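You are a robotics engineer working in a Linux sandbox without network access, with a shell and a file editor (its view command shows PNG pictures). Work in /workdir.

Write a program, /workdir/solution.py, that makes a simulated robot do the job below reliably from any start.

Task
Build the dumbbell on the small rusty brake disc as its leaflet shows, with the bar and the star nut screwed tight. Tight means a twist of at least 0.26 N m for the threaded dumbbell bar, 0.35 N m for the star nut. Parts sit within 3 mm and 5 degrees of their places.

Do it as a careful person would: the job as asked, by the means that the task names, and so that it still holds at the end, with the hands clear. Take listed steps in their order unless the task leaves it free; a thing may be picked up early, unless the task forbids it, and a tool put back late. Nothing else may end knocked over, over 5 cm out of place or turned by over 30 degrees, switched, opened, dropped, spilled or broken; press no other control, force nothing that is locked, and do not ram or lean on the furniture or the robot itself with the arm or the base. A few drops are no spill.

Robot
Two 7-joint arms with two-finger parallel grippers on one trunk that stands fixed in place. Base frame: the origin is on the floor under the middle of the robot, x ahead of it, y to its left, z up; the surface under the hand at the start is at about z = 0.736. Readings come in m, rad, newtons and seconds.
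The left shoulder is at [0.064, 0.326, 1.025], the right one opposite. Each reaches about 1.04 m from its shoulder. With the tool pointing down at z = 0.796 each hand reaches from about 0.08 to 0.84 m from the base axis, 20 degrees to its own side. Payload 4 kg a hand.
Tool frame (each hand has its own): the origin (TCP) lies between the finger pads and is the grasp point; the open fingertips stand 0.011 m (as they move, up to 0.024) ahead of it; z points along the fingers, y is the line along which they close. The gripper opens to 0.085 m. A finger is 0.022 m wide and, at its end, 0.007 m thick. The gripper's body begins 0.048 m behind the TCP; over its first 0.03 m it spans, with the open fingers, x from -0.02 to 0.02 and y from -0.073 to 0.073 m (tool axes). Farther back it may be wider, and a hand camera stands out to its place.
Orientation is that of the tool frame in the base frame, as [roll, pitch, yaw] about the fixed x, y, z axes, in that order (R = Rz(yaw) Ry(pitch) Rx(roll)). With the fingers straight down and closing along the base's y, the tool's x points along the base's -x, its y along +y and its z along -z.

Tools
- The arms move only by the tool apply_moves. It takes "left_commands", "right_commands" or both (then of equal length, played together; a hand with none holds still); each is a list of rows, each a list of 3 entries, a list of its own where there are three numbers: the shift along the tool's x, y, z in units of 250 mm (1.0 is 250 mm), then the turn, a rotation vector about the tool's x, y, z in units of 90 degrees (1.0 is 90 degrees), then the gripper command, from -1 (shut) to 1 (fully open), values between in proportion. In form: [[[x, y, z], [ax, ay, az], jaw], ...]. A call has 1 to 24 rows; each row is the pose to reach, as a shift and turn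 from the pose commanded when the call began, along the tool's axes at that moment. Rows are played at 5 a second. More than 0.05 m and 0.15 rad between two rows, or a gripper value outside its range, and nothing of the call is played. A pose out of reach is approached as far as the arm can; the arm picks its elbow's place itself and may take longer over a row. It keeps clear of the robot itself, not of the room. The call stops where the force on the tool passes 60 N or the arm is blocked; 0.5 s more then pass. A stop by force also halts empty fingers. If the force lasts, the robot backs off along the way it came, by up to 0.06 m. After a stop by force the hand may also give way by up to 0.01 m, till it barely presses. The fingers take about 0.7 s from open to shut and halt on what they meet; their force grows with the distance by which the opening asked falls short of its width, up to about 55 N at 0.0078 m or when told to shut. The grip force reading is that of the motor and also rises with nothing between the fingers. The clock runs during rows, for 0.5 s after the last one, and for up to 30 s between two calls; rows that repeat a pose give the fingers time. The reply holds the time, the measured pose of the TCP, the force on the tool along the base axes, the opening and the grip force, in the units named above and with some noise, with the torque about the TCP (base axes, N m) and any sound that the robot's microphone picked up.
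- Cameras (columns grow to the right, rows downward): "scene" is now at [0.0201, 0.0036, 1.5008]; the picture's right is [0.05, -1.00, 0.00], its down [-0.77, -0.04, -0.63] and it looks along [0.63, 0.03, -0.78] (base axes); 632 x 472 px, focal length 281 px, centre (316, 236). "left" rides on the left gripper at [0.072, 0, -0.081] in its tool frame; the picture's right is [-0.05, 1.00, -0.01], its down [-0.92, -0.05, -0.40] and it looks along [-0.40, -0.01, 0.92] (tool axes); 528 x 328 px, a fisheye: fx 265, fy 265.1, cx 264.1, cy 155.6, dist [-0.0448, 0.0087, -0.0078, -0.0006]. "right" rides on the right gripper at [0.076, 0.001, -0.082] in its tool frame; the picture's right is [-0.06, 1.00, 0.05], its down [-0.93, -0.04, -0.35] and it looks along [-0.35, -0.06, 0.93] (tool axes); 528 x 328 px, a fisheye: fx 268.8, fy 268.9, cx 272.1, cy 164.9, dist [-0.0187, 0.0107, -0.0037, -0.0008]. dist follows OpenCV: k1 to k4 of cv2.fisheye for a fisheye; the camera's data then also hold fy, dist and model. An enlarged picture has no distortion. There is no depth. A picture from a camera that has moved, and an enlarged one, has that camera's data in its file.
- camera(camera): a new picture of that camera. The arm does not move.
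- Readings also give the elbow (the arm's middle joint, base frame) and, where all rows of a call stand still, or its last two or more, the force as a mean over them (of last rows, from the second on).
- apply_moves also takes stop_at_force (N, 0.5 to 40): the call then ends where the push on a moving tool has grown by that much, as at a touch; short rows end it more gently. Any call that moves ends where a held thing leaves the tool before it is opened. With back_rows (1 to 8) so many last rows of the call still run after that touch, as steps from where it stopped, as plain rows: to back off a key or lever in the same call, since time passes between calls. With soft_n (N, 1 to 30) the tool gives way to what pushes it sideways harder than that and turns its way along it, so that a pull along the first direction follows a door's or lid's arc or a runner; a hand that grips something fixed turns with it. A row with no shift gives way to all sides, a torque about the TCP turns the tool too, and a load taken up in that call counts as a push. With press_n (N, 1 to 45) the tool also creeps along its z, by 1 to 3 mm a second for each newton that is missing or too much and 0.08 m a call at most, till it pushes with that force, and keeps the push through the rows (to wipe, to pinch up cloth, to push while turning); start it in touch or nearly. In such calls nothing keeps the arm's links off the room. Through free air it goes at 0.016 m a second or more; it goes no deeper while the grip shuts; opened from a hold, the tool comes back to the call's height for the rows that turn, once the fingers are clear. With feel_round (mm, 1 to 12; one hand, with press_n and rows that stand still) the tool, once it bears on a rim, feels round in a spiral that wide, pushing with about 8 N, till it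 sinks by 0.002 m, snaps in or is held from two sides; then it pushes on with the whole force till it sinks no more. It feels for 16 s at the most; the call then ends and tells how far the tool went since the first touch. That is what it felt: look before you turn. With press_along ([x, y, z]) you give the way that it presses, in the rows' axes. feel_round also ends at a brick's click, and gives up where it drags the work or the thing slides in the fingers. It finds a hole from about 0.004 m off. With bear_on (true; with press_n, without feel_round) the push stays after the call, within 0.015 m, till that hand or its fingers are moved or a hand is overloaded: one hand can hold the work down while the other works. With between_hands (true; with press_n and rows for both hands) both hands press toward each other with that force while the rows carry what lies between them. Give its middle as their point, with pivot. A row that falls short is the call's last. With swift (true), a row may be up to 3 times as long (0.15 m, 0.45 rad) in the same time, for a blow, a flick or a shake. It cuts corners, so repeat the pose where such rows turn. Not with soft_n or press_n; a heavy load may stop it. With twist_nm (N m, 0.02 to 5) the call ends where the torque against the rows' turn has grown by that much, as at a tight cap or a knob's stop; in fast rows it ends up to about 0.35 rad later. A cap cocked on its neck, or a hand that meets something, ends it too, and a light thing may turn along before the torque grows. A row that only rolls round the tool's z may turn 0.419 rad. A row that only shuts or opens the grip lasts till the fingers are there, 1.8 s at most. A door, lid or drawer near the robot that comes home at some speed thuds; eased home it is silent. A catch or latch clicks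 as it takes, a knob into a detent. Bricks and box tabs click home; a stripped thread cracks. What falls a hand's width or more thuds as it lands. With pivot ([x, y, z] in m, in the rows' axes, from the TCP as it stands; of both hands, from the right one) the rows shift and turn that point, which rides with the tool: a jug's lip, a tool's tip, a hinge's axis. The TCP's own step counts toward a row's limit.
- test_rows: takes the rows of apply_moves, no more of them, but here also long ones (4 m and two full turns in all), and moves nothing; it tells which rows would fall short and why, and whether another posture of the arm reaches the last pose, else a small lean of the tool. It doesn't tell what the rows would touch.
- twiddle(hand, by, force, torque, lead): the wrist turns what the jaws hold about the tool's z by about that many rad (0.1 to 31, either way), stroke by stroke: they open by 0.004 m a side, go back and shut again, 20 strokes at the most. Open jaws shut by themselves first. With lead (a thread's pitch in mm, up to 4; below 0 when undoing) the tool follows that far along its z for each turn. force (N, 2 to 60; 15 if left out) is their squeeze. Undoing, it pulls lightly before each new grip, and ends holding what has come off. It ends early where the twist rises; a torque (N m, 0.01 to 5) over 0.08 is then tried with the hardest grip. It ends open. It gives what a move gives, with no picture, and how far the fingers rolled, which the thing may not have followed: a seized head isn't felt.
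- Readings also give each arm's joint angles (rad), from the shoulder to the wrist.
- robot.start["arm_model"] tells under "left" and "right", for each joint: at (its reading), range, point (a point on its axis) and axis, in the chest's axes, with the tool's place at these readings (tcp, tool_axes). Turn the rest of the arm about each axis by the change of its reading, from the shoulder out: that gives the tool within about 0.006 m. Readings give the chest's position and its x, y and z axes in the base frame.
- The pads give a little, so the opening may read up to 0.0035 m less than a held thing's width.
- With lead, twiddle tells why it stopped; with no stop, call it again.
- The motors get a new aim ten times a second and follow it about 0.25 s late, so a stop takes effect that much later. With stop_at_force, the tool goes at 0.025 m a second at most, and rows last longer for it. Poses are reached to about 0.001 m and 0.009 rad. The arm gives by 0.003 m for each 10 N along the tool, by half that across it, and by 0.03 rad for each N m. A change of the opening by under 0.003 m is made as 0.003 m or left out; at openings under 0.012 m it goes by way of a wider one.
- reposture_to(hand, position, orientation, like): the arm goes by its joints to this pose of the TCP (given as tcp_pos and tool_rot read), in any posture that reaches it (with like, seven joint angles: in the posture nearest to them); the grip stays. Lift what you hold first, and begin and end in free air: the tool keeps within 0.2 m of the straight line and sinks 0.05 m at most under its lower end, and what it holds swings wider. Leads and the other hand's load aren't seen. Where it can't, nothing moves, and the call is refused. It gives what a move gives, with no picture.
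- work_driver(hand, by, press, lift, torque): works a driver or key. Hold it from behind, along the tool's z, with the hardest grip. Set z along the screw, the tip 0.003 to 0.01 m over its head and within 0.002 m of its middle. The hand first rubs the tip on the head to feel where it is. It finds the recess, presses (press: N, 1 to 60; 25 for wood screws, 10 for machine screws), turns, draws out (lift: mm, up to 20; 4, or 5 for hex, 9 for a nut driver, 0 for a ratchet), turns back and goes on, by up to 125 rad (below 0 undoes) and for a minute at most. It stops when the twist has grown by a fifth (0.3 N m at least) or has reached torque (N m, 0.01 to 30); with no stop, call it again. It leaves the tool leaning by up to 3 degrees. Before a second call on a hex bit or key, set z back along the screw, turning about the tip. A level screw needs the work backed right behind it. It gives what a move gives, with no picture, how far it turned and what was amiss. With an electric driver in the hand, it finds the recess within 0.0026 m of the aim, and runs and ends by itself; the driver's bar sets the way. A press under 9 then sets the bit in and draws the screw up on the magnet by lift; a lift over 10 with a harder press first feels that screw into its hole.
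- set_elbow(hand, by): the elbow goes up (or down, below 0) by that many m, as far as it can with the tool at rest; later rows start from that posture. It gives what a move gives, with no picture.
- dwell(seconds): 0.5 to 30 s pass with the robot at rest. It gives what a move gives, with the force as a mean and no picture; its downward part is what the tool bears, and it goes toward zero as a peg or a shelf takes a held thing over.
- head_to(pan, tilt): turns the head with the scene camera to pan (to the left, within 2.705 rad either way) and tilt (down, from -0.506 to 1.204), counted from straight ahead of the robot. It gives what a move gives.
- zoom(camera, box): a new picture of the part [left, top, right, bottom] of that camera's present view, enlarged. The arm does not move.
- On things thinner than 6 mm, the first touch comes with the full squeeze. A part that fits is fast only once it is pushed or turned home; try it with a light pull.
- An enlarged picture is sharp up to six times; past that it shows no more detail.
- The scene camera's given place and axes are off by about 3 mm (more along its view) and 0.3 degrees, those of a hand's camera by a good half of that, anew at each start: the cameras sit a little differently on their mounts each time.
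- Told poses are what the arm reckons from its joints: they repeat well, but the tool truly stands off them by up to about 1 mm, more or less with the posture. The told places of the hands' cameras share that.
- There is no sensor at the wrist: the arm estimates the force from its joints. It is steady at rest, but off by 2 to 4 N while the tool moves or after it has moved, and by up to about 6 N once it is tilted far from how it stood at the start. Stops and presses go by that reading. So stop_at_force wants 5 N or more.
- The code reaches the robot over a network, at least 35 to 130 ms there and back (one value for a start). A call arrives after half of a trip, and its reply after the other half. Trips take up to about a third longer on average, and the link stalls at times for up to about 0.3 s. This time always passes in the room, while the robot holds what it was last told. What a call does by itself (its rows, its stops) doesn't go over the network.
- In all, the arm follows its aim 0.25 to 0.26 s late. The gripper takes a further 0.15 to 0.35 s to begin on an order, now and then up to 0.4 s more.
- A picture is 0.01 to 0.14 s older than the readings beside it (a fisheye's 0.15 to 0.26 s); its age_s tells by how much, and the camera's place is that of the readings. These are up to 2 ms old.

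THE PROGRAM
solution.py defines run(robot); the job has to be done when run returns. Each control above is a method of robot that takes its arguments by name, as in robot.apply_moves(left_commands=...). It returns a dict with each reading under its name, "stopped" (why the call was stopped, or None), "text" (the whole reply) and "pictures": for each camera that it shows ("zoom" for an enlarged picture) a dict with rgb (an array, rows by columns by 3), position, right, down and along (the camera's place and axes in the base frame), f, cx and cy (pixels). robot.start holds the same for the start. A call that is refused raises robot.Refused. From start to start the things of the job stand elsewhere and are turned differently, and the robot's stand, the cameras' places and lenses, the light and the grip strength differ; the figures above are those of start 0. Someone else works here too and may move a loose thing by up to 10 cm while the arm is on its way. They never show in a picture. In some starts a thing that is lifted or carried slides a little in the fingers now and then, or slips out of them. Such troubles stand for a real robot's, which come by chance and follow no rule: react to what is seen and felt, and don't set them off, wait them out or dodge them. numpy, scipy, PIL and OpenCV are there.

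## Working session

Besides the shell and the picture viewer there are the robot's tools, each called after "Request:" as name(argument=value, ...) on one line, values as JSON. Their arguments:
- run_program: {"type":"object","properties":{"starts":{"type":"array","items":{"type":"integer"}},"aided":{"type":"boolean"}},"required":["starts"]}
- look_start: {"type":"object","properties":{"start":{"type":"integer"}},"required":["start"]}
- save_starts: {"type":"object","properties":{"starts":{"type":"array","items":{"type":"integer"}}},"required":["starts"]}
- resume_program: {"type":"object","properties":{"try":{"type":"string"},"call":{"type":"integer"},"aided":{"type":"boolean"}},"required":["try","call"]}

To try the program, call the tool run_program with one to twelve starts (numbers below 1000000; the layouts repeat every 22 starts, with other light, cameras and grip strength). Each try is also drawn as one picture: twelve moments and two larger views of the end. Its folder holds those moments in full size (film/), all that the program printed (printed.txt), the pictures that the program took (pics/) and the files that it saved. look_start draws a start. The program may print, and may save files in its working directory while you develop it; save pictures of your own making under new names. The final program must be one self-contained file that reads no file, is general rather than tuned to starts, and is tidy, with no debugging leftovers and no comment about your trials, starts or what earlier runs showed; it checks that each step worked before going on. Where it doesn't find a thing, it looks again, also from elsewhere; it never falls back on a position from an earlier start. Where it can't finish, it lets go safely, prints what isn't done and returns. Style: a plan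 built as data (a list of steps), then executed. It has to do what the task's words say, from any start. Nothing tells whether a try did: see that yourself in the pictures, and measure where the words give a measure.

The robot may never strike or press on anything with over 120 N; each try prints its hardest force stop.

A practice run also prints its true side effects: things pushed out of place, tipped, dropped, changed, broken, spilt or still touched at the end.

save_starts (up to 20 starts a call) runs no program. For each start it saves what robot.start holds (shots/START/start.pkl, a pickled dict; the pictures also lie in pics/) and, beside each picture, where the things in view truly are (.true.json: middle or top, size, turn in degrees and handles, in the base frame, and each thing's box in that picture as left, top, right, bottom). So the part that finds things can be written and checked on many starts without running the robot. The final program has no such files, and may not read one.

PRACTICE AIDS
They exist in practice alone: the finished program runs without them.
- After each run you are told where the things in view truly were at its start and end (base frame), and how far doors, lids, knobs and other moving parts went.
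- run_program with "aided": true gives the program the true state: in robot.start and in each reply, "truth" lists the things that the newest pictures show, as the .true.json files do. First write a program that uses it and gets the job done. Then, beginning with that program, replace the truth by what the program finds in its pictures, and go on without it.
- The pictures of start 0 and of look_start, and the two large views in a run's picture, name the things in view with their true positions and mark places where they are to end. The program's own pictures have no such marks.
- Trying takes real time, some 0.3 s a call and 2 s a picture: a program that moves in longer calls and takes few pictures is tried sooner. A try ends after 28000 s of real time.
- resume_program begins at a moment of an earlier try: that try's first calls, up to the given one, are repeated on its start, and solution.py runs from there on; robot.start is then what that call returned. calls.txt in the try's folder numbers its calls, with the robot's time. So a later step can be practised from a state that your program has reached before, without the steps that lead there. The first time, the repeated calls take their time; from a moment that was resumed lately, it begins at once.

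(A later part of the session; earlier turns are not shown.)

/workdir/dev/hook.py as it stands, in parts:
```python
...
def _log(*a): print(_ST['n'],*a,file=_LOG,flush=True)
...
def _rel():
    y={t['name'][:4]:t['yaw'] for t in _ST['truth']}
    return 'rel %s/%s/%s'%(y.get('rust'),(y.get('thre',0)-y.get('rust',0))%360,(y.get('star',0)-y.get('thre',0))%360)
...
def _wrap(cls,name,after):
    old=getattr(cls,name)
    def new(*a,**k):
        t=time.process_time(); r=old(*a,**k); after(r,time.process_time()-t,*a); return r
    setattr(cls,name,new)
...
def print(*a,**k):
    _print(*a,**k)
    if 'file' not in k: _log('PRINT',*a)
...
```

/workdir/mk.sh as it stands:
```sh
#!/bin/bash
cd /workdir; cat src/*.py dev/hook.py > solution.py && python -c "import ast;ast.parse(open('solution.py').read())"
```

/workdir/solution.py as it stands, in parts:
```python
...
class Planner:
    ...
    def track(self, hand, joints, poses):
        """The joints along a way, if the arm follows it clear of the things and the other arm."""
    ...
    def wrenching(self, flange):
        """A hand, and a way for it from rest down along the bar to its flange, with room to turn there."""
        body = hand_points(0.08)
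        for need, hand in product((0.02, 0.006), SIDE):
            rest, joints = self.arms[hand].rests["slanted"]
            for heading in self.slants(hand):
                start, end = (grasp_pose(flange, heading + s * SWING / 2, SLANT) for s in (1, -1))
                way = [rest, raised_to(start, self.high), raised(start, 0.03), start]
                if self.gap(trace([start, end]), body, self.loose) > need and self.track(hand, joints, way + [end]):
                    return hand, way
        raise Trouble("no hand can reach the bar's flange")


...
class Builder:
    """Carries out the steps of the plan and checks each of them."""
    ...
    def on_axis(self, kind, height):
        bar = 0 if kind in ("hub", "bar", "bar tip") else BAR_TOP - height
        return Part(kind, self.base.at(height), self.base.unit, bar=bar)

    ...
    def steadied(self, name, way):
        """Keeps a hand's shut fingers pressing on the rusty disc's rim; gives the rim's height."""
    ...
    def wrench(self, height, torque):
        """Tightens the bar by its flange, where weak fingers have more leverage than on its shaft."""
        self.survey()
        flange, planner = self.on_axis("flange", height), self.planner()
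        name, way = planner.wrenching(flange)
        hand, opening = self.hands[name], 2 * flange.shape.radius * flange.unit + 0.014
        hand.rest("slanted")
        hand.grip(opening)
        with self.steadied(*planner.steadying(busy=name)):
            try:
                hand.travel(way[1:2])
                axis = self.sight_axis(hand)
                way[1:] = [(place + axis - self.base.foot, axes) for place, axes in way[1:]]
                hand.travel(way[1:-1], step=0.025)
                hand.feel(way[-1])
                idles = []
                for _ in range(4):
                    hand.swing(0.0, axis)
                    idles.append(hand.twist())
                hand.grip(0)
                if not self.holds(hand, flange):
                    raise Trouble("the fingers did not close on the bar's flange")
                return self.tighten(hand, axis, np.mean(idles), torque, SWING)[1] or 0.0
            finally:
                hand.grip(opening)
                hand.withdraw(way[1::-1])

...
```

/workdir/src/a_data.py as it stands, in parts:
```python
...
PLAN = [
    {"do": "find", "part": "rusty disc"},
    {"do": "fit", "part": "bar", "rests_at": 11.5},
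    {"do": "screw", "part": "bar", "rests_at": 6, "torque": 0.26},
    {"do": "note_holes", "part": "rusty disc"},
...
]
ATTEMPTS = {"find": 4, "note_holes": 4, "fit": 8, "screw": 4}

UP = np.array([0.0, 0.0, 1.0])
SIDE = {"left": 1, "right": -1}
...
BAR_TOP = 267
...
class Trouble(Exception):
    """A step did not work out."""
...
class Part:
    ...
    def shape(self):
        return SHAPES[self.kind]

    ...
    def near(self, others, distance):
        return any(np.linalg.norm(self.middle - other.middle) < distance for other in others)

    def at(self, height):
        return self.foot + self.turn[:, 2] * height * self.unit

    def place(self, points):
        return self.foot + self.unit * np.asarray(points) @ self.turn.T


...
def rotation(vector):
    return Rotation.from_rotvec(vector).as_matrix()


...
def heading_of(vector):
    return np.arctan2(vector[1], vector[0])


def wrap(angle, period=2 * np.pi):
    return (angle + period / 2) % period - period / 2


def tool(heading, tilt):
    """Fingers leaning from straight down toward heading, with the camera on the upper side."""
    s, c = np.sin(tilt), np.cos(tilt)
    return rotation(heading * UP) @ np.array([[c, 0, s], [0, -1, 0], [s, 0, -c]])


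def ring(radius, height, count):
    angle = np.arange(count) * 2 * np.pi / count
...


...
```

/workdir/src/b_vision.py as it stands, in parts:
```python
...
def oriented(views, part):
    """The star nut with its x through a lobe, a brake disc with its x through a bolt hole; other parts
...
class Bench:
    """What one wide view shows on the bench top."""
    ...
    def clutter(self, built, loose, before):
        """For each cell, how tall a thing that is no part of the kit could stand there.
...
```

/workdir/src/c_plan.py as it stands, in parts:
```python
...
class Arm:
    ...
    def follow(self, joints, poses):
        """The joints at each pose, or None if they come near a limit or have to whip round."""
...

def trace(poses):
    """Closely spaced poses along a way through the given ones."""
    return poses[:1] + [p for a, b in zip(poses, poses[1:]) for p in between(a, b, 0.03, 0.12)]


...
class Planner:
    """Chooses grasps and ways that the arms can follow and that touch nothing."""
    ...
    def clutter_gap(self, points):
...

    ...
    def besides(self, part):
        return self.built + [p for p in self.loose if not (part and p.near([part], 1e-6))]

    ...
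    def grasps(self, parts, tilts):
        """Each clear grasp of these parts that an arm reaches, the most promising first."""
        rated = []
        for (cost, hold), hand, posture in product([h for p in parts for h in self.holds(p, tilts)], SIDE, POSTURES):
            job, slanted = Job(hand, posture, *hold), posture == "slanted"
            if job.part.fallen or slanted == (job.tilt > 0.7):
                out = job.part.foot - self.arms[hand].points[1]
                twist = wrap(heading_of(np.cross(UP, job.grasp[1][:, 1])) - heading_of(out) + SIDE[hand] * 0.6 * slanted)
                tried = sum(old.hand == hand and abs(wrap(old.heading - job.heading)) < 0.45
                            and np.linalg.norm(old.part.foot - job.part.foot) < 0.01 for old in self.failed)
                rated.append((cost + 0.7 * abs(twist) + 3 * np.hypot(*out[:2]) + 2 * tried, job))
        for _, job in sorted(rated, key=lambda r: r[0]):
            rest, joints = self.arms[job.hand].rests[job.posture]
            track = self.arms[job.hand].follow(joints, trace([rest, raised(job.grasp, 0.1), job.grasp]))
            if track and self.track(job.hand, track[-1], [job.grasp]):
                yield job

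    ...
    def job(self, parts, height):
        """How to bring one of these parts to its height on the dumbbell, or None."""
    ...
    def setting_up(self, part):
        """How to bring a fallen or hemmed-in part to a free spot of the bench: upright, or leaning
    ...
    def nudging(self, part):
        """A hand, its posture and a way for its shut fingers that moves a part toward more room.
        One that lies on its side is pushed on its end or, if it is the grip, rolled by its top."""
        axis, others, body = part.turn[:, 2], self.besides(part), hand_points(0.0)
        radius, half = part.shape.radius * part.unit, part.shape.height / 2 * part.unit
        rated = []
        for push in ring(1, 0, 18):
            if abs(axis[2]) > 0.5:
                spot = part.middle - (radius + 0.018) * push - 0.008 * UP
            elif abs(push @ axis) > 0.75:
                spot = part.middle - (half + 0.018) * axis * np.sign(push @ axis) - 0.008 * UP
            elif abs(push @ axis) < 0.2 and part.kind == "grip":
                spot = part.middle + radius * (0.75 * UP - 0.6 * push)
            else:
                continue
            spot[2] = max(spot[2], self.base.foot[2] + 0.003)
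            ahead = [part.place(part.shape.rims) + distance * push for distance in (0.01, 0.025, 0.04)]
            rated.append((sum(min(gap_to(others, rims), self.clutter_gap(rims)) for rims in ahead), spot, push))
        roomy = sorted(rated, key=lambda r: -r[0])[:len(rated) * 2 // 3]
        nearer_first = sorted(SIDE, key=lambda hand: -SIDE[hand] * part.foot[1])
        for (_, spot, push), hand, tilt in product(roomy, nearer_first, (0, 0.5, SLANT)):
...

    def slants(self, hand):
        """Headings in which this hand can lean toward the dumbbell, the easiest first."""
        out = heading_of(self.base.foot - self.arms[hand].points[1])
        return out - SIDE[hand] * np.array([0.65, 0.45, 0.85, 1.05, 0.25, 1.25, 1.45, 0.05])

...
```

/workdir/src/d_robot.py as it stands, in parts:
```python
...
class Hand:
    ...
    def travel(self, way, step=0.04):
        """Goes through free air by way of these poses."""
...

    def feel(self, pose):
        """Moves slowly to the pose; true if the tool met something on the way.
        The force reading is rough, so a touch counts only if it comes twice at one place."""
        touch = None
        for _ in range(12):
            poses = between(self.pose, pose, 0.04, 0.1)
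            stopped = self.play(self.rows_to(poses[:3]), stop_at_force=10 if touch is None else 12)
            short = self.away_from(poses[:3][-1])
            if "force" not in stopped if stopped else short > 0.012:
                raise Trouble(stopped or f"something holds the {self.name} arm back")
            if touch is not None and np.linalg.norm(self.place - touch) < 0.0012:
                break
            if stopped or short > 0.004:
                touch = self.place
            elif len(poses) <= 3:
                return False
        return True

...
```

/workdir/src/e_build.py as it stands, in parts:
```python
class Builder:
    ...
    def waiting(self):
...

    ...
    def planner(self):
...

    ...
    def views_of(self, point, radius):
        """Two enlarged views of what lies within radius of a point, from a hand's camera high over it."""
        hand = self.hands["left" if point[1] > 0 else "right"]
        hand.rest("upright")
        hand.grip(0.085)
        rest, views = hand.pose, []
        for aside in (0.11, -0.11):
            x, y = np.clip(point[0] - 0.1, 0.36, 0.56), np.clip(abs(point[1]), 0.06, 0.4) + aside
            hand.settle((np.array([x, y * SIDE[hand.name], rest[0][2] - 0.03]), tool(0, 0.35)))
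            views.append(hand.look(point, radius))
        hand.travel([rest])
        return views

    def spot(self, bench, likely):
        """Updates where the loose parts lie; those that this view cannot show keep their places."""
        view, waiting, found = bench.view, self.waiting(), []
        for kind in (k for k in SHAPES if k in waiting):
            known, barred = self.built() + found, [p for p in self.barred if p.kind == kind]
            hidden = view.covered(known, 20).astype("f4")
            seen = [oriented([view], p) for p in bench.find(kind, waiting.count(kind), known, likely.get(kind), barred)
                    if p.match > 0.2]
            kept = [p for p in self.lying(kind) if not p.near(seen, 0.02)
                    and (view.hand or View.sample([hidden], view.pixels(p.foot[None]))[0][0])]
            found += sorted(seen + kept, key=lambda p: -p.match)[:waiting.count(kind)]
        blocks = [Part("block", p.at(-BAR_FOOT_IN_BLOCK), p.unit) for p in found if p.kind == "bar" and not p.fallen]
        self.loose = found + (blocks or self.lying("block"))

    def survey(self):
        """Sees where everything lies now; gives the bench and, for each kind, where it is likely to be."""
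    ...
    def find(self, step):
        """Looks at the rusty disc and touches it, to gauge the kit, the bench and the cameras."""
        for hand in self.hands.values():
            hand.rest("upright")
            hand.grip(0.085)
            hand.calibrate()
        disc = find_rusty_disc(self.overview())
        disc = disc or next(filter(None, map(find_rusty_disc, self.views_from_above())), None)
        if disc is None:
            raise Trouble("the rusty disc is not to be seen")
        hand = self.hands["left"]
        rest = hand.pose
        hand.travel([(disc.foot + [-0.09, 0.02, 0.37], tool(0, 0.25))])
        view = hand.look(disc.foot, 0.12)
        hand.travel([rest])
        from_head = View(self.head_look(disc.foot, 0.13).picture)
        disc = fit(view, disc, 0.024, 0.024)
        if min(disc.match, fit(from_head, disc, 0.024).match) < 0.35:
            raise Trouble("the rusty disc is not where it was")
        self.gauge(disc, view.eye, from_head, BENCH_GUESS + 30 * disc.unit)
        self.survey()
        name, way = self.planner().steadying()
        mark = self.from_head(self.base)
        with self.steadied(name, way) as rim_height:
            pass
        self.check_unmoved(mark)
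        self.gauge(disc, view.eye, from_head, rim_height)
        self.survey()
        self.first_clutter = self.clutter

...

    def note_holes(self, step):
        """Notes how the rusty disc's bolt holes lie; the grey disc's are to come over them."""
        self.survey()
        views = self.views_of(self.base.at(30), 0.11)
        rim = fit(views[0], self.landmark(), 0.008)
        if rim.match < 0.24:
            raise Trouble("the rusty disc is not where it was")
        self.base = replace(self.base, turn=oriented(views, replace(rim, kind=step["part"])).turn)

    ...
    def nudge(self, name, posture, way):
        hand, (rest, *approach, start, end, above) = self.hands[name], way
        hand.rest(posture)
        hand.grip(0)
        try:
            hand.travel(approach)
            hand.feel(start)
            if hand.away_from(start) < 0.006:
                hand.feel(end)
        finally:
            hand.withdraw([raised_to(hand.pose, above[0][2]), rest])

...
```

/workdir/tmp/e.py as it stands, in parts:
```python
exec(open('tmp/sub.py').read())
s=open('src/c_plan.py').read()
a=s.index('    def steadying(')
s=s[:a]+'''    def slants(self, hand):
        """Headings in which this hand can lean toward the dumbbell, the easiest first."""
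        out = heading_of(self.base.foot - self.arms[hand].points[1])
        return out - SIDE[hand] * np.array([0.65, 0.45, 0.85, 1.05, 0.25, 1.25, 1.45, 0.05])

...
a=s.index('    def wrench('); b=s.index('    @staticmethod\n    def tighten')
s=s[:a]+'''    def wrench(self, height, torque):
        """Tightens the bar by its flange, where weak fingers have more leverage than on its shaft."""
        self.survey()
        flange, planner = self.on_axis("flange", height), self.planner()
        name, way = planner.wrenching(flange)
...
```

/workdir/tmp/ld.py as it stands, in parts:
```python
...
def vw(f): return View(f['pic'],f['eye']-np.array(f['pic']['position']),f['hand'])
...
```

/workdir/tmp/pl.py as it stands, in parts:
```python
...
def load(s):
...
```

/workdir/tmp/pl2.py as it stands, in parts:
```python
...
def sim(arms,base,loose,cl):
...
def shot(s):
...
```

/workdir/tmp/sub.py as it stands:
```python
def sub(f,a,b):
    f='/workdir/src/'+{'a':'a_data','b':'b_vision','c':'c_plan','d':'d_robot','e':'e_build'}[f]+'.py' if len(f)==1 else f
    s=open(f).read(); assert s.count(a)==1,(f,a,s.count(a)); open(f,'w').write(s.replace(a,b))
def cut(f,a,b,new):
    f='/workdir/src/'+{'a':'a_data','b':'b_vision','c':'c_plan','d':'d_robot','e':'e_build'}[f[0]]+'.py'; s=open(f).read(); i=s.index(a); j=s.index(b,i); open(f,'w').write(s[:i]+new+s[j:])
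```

```bash
cd /workdir && python - <<'E'
exec(open('tmp/sub.py').read())
sub('a','''    {"do": "find", "part": "rusty disc"},
''','''    {"do": "find", "part": "rusty disc"},
    {"do": "draw_near", "part": "rusty disc"},
''')
sub('a','{"find": 4, "note_holes": 4,','{"find": 4, "draw_near": 4, "note_holes": 4,')
sub('c',"return self.built + [p for p in self.loose if not (part and p.near([part], 1e-6))]","return [p for p in self.built + self.loose if not (part and p.near([part], 1e-6))]")
sub('c','''        One that lies on its side is pushed on its end or, if it is the grip, rolled by its top."""''','''        One that lies on its side is pushed on its end or, if it is the grip, rolled by its top.
        The rusty disc is drawn toward the robot by its inner wall."""''')
sub('c','''        for push in ring(1, 0, 18):
            if abs(axis[2]) > 0.5:
''','''        for push in ring(1, 0, 18):
            if part is self.base:
                if push[0] > -0.7:
                    continue
                spot = part.at(14) + 38 * part.unit * push
            elif abs(axis[2]) > 0.5:
''')
sub('c','''    def slants(self, hand):''','''    def reaches_top(self):
        """Whether the nearer hand could point straight down over the bar in the rusty disc."""
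        arm = self.arms["left" if self.base.foot[1] > 0 else "right"]
        (rest, joints), top = arm.rests["upright"], self.base.at(BAR_TOP) + 0.03 * UP
        return bool(arm.follow(joints, trace([rest, (top, tool(heading_of(top - arm.points[1]), 0))])))

    def slants(self, hand):''')
sub('d','def feel(self, pose):','def feel(self, pose, force=10):')
sub('d','stop_at_force=10 if touch is None else 12)','stop_at_force=force if touch is None else force + 2)')
sub('e','                hand.feel(end)\n','                hand.feel(end, force=16)\n')
sub('e','''    def note_holes(self, step):''','''    def draw_near(self, step):
        """Slides the rusty disc toward the robot if it lies too far away to screw from above."""
        if not self.planner().reaches_top():
            try:
                self.nudge(*self.planner().nudging(self.base))
            finally:
                self.survey()
            if not self.planner().reaches_top():
                raise Trouble(f"the {step['part']} still lies too far away")

    def note_holes(self, step):''')
E
cat tmp/plall.sh; bash tmp/plall.sh 2>&1 | tail -5; awk 'length>120{print FILENAME": "FNR": "length}' src/*.py
```

```text
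(python tmp/pl2.py 019_start1 019_start2 019_start3 018_start4 019_start5 016_start0 > tmp/o.txt &  python tmp/pl2.py 019_start6 019_start7 019_start8 019_start9 019_start10 019_start11; wait; cat tmp/o.txt) | sed 's/\/1\.[02]//g; s/01._start//; s/ | /|/g'
  File "/workdir/tmp/pl2.py", line 13, in sim
    try: j=pl.job([p for p in loose if p.kind==st["part"]],st["rests_at"]); p=j.part; out.append(f"{st['part'][:3]} {j.hand[0]}{j.heading:.1f}/{j.tilt:.1f} g{np.linalg.norm((j.carry[2][0]-j.carry[0][0])[:2])*100:.0f},{np.linalg.norm((j.carry[2][0]-base.foot)[:2])*100:.0f}"+("^%.0f"%((j.carry[1][0]-j.carry[0][0])[2]*100) if j.carry[1][0][2]>j.carry[0][0][2] else "")+(f" {time.time()-t:.0f}s" if time.time()-t>3 else ''))
                                                           ~~^^^^^^^^^^^^
KeyError: 'rests_at'
6 019_start1 src/c_plan.py: 232: 121
src/e_build.py: 118: 124
```

```bash
cd /workdir && python - <<'E'
exec(open('tmp/sub.py').read())
sub('c','''def trace(poses):''','''def nearer_hand(point):
    return "left" if point[1] > 0 else "right"


def trace(poses):''')
sub('c','self.arms["left" if self.base.foot[1] > 0 else "right"]','self.arms[nearer_hand(self.base.foot)]')
sub('e','self.hands["left" if point[1] > 0 else "right"]','self.hands[nearer_hand(point)]')
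sub('e','''        hand = self.hands["left"]
        rest = hand.pose
        hand.travel([(disc.foot + [-0.09, 0.02, 0.37], tool(0, 0.25))])''','''        hand = self.hands[nearer_hand(disc.foot)]
        rest, over = hand.pose, disc.foot + [-0.09, 0.02 * SIDE[hand.name], 0.37]
        hand.travel([(np.append(min(over[0], 0.56), over[1:]), tool(0, 0.25))])''')
sub('c','''                twist = wrap(heading_of(np.cross(UP, job.grasp[1][:, 1])) - heading_of(out) + SIDE[hand] * 0.6 * slanted)
''','''                easiest = heading_of(out) - SIDE[hand] * 0.6 * slanted
                twist = wrap(heading_of(np.cross(UP, job.grasp[1][:, 1])) - easiest)
''')
sub('e','''            seen = [oriented([view], p) for p in bench.find(kind, waiting.count(kind), known, likely.get(kind), barred)
                    if p.match > 0.2]
''','''            seen = bench.find(kind, waiting.count(kind), known, likely.get(kind), barred)
            seen = [oriented([view], p) for p in seen if p.match > 0.2]
''')
E
cat tmp/pl2.py
```

```text
exec(open('/workdir/tmp/ld.py').read())
import time,json
def sim(arms,base,loose,cl):
    built=[base]; out=[]
    for st in PLAN[1:]:
        t=time.time(); pl=Planner(arms,built,loose,cl,[])
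        if st['do']=='screw':
            try:
                r=pl.steadying()[0][0]
                if st['part']=='bar': r+=pl.steadying(pl.wrenching(Part('flange',base.at(6),base.unit))[0])[0][0]
            except Trouble: r='FAIL'
            out.append('hold'+r); continue
        try: j=pl.job([p for p in loose if p.kind==st["part"]],st["rests_at"]); p=j.part; out.append(f"{st['part'][:3]} {j.hand[0]}{j.heading:.1f}/{j.tilt:.1f} g{np.linalg.norm((j.carry[2][0]-j.carry[0][0])[:2])*100:.0f},{np.linalg.norm((j.carry[2][0]-base.foot)[:2])*100:.0f}"+("^%.0f"%((j.carry[1][0]-j.carry[0][0])[2]*100) if j.carry[1][0][2]>j.carry[0][0][2] else "")+(f" {time.time()-t:.0f}s" if time.time()-t>3 else ''))
        except AttributeError: p=[p for p in loose if p.kind==st['part']][0]; out.append(f"FAIL {p.kind} {p.foot[:2].round(2)} {time.time()-t:.0f}s")
        loose.remove(p); built.append(Part(p.kind,base.at(st['rests_at'] if p.kind!='bar' else 6),p.unit))
    print(' | '.join(out),flush=True)
def shot(s):
    S=pickle.load(open(f'shots/{s}/start.pkl','rb')); T=json.load(open(f'shots/{s}/pics/000_scene.true.json'))['things']; u=T[0]['size'][0]/170
    P=[Part(k,np.r_[t['centre'][:2],t['foot_top_z'][0]],u,rotation(UP*np.radians(t['yaw']))) for k in list(SHAPES)[:8]+['block'] for t in T if t['name'].startswith(NAME[k])]
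    return {h:Arm(S,h) for h in SIDE},P[0],P[1:],Bench(View(S['pictures']['scene']),P[0].foot[2],u)
if __name__=='__main__':
  for run in sys.argv[1:]:
    s=int(run.split('start')[1])
    f=load(run)['views'][1]; v=vw(f); base=Part(**f['base']); loose=[Part(**p) for p in f['loose']]
    print(run,end=' '); A,base,loose,_=shot(s%22); loose=[p for p in loose if p.kind!='block']; loose+=[Part('block',p.at(-17),p.unit) for p in loose if p.kind=='bar']; sim(A,base,loose,Bench(v,base.foot[2],base.unit).clutter([base],loose,0.0))
```

```bash
cd /workdir && sed -i "s/    for st in PLAN\[1:\]:/    for st in [s for s in PLAN if s['do'] in('fit','screw')]:/" tmp/pl2.py && cat > tmp/pl4.py <<'E'
import sys; a=sys.argv[1:]; sys.argv=sys.argv[:1]
exec(open('/workdir/tmp/pl2.py').read())
g=np.random.default_rng(int(a[0]))
def shove(p,others,pl,far=False):
    for _ in range(200):
        d=rotation(UP*(g.uniform(-1.2,1.2) if far else g.uniform(0,6.3)))[:,0]*g.uniform(.04,.1); q=replace(p,foot=p.foot+d)
        if all(np.linalg.norm((q.foot-o.foot)[:2])>(q.shape.radius+o.shape.radius)*q.unit+.008 for o in others) and pl.clutter_gap(q.place(q.shape.rims))>.01 and q.foot[0]<.8: return q
    return p
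for run in a[1:]:
    s=int(run.split('start')[1]); f=load(run)['views'][1]; v=vw(f)
    for far in (1,0):
        A,base,loose,_=shot(s%22); loose=[p for p in loose if p.kind!='block']; loose+=[Part('block',p.at(-17),p.unit) for p in loose if p.kind=='bar']
        cl=Bench(v,base.foot[2],base.unit).clutter([base],loose,0.0)
        base=shove(base,loose,Planner(A,[base],loose,cl,[]),far); print(s%22,base.foot[:2].round(2),end=' ')
        for _ in range(4):
            pl=Planner(A,[base],loose,cl,[])
            if pl.reaches_top(): break
            try: h,po,way=pl.nudging(base); base=replace(base,foot=base.foot+(way[4][0]-way[3][0])*.8); print('draw',h[0],po[0],'%.1f'%way[3][1][2,2],base.foot[:2].round(2),end=' ')
            except Trouble: print('FAIL draw',end=' '); break
        for i,p in enumerate(loose):
            if p.kind not in('bar','block') and g.random()<.5: loose[i]=shove(p,[base]+loose[:i]+loose[i+1:],pl)
        sim(A,base,loose,cl)
E
(timeout 560 python tmp/pl4.py 1 023_start66 023_start67 023_start68 023_start69 018_start4 023_start71 > tmp/o1.txt 2>&1 & timeout 560 python tmp/pl4.py 2 023_start72 023_start73 023_start74 023_start75 023_start76 023_start77 > tmp/o2.txt 2>&1; wait); cat tmp/o1.txt tmp/o2.txt | sed -E 's/ [lr]-?[0-9.]+\/[0-9.]+ g[0-9]+,[0-9]+(\^[0-9]+)?//g; s/ \| / /g'
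```

```text
0 [0.6  0.03] bar holdrr spr gua gri gua spr gre was sta holdr
0 [0.49 0.04] bar holdrr spr gua gri gua spr gre was sta holdr
1 [0.6 0. ] bar holdrr spr gua gri gua spr gre was sta holdr
1 [ 0.54 -0.02] bar holdlr spr gua gri gua spr gre was sta holdl
2 [0.59 0.04] bar holdrr spr gua gri gua spr gre was sta holdr
2 [0.45 0.08] bar holdrr spr gua gri gua spr gre was sta holdr
3 [ 0.6 -0. ] bar holdlr spr gua gri gua spr gre was sta holdl
3 [0.51 0.02] bar holdrr spr gua gri FAIL guard [ 0.7  -0.35] 0s spr gre was sta holdr
4 [ 0.59 -0.01] bar holdlr spr gua gri gua spr gre was sta holdl
4 [0.53 0.01] bar holdrr spr gua gri gua spr gre was sta holdr
5 [ 0.57 -0.  ] bar holdlr spr gua gri FAIL guard [ 0.58 -0.32] 1s spr gre was sta holdl
5 [ 0.57 -0.  ] bar holdlr spr gua gri gua spr gre was sta holdl
6 [ 0.56 -0.01] bar holdFAIL spr gua gri gua spr gre was sta holdl
6 [0.46 0.01] bar holdrr spr gua gri gua spr gre was sta holdr
7 [0.62 0.  ] bar holdrl spr gua gri gua spr gre 4s was sta holdr
7 [ 0.62 -0.  ] bar holdlr spr gua gri gua spr gre was sta holdl
8 [ 0.54 -0.04] bar holdlr spr gua gri gua spr gre was sta holdl
8 [0.42 0.02] bar holdrr spr gua gri gua spr gre was sta holdr
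9 [0.61 0.03] bar holdrr spr gua gri gua spr gre was sta holdr
9 [ 0.53 -0.  ] bar holdlr spr gua gri gua spr gre was sta holdl
10 [0.6  0.09] bar holdrl spr gua gri gua spr gre was 3s sta holdr
10 [0.57 0.01] bar holdrr spr gua gri FAIL guard [ 0.68 -0.36] 0s spr gre was sta holdr
11 [0.6  0.05] bar holdrr spr gua gri gua spr gre was sta holdr
11 [0.5  0.03] bar holdrl spr gua gri gua spr gre was sta holdr
```

```bash
cd /workdir && python - <<'E'
exec(open('tmp/sub.py').read())
sub('/workdir/tmp/pl2.py',"""out.append(f"FAIL {p.kind} {p.foot[:2].round(2)} {time.time()-t:.0f}s")""","""out.append(f"{'setup' if pl.setting_up(p) else 'FAIL'} {p.kind} {p.foot[:2].round(2)} {time.time()-t:.0f}s")""")
sub('/workdir/tmp/pl2.py',"""            try:
                r=pl""","""            try:
                r=''; r=pl""")
sub('/workdir/tmp/pl2.py',"except Trouble: r='FAIL'","except Trouble as e: r+='FAIL'+str(e)[-6:]")
E
R1="023_start66 023_start67 023_start68 023_start69 018_start4 023_start71"; R2="023_start72 023_start73 023_start74 023_start75 023_start76 023_start77"
(timeout 560 python tmp/pl4.py 1 $R1 $R1 $R1 $R1 > tmp/o1.txt 2>&1 & timeout 560 python tmp/pl4.py 2 $R2 $R2 $R2 $R2 > tmp/o2.txt 2>&1; wait); cat tmp/o1.txt tmp/o2.txt | wc -l;  cat tmp/o1.txt tmp/o2.txt | grep "FAIL\|setup\|draw" | sed -E 's/ [lr]-?[0-9.]+\/[0-9.]+ g[0-9]+,[0-9]+(\^[0-9]+)?//g; s/ \| / /g'
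```

```text
96
3 [0.51 0.02] bar holdrr spr gua gri setup guard [ 0.7  -0.35] 1s spr gre was sta holdr
5 [ 0.57 -0.  ] bar holdlr spr gua gri setup guard [ 0.58 -0.32] 1s spr gre was sta holdl
3 [0.51 0.03] bar holdrl spr gua gri setup guard [ 0.64 -0.3 ] 5s spr gre was sta holdr
5 [0.57 0.07] bar holdrr spr gua gri setup guard [ 0.65 -0.38] 1s spr gre was sta holdr
5 [0.5  0.05] bar holdrl spr gua gri setup guard [ 0.67 -0.37] 1s spr gre was sta holdr
1 [0.61 0.02] bar holdrr spr setup guard [ 0.71 -0.25] 1s gri gua spr gre was sta holdr
3 [ 0.6  -0.01] bar holdlr spr gua gri setup guard [ 0.62 -0.18] 1s spr gre was sta holdl
3 [0.48 0.05] bar holdrr spr gua gri setup guard [ 0.66 -0.32] 1s spr gre was sta holdr
2 [0.57 0.04] bar holdrr spr setup guard [ 0.69 -0.08] 3s gri gua spr gre was 3s sta holdr
6 [ 0.56 -0.01] bar holdlFAIL's rim spr gua gri gua spr gre was sta holdl
10 [0.57 0.01] bar holdrr spr gua gri setup guard [ 0.68 -0.36] 3s spr gre was sta holdr
7 [ 0.64 -0.04] bar holdlr spr gua gri gua spr setup grey disc [0.5  0.08] 5s was sta holdl
10 [0.58 0.05] bar holdrr spr gua gri FAIL guard [ 0.68 -0.34] 1s spr gre was 3s sta holdr
11 [0.6  0.04] bar holdrr spr gua gri gua spr gre was FAIL star nut [0.73 0.43] 0s holdr
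7 [ 0.62 -0.01] bar holdlr spr setup guard [ 0.5  -0.22] 3s gri setup guard [ 0.72 -0.37] 12s spr gre 4s was sta holdl
7 [0.63 0.  ] draw l u -0.9 [ 0.6  -0.02] bar holdlr spr gua gri gua spr gre was sta holdl
11 [0.51 0.02] bar holdrl spr gua gri setup guard [ 0.64 -0.17] 1s spr gre was setup star nut [0.75 0.42] 0s holdr
```

```bash
cd /workdir && python - <<'E'
exec(open('tmp/sub.py').read())
sub('c','''        """A hand, and a way for it from rest down along the bar to its flange, with room to turn there."""''','''        """A hand, a way for it from rest down along the bar to its flange, with room
        to turn there, and how the other hand steadies the disc meanwhile."""''')
sub('c','''self.track(hand, joints, way + [end]):
                    return hand, way
''','''self.track(hand, joints, way + [end]):
                    with suppress(Trouble):
                        return hand, way, self.steadying(busy=hand)
''')
sub('e','''        flange, planner = self.on_axis("flange", height), self.planner()
        name, way = planner.wrenching(flange)
''','''        flange = self.on_axis("flange", height)
        name, way, steadying = self.planner().wrenching(flange)
''')
sub('e',"self.steadied(*planner.steadying(busy=name))","self.steadied(*steadying)")
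E
cat > dev/force.py <<'E'

# ---- forced branches, to practise them
_F={}
_find=Builder.find
def _find2(self,step):
    g=np.random.default_rng(int(self.robot.start['pictures']['scene']['rgb'].sum()))
    _F.update(draw=g.random()<.5,back=[k for k in ('bar','sprocket','grip','grey disc','star nut') if g.random()<.3],b=self); _log('PRINT forced',_F['draw'],_F['back'])
    return _find(self,step)
Builder.find=_find2
_rt=Planner.reaches_top
Planner.reaches_top=lambda s: not _F.pop('draw',0) and _rt(s)
_lower=Builder.lower
def _lower2(self,hand,part,*a):
    if part.kind in _F['back']: _F['back'].remove(part.kind); raise Trouble('set back on purpose')
    return _lower(self,hand,part,*a)
Builder.lower=_lower2
E
cat >> dev/hook.py <<'E'
_wrap(Builder,'note_holes',lambda r,t,b,s:_log('HOLES %.0f'%np.degrees(heading_of(b.base.turn[:,0])),_rel()))
E
./mk.sh; cat dev/force.py >> solution.py
```

```text
(no output)
```

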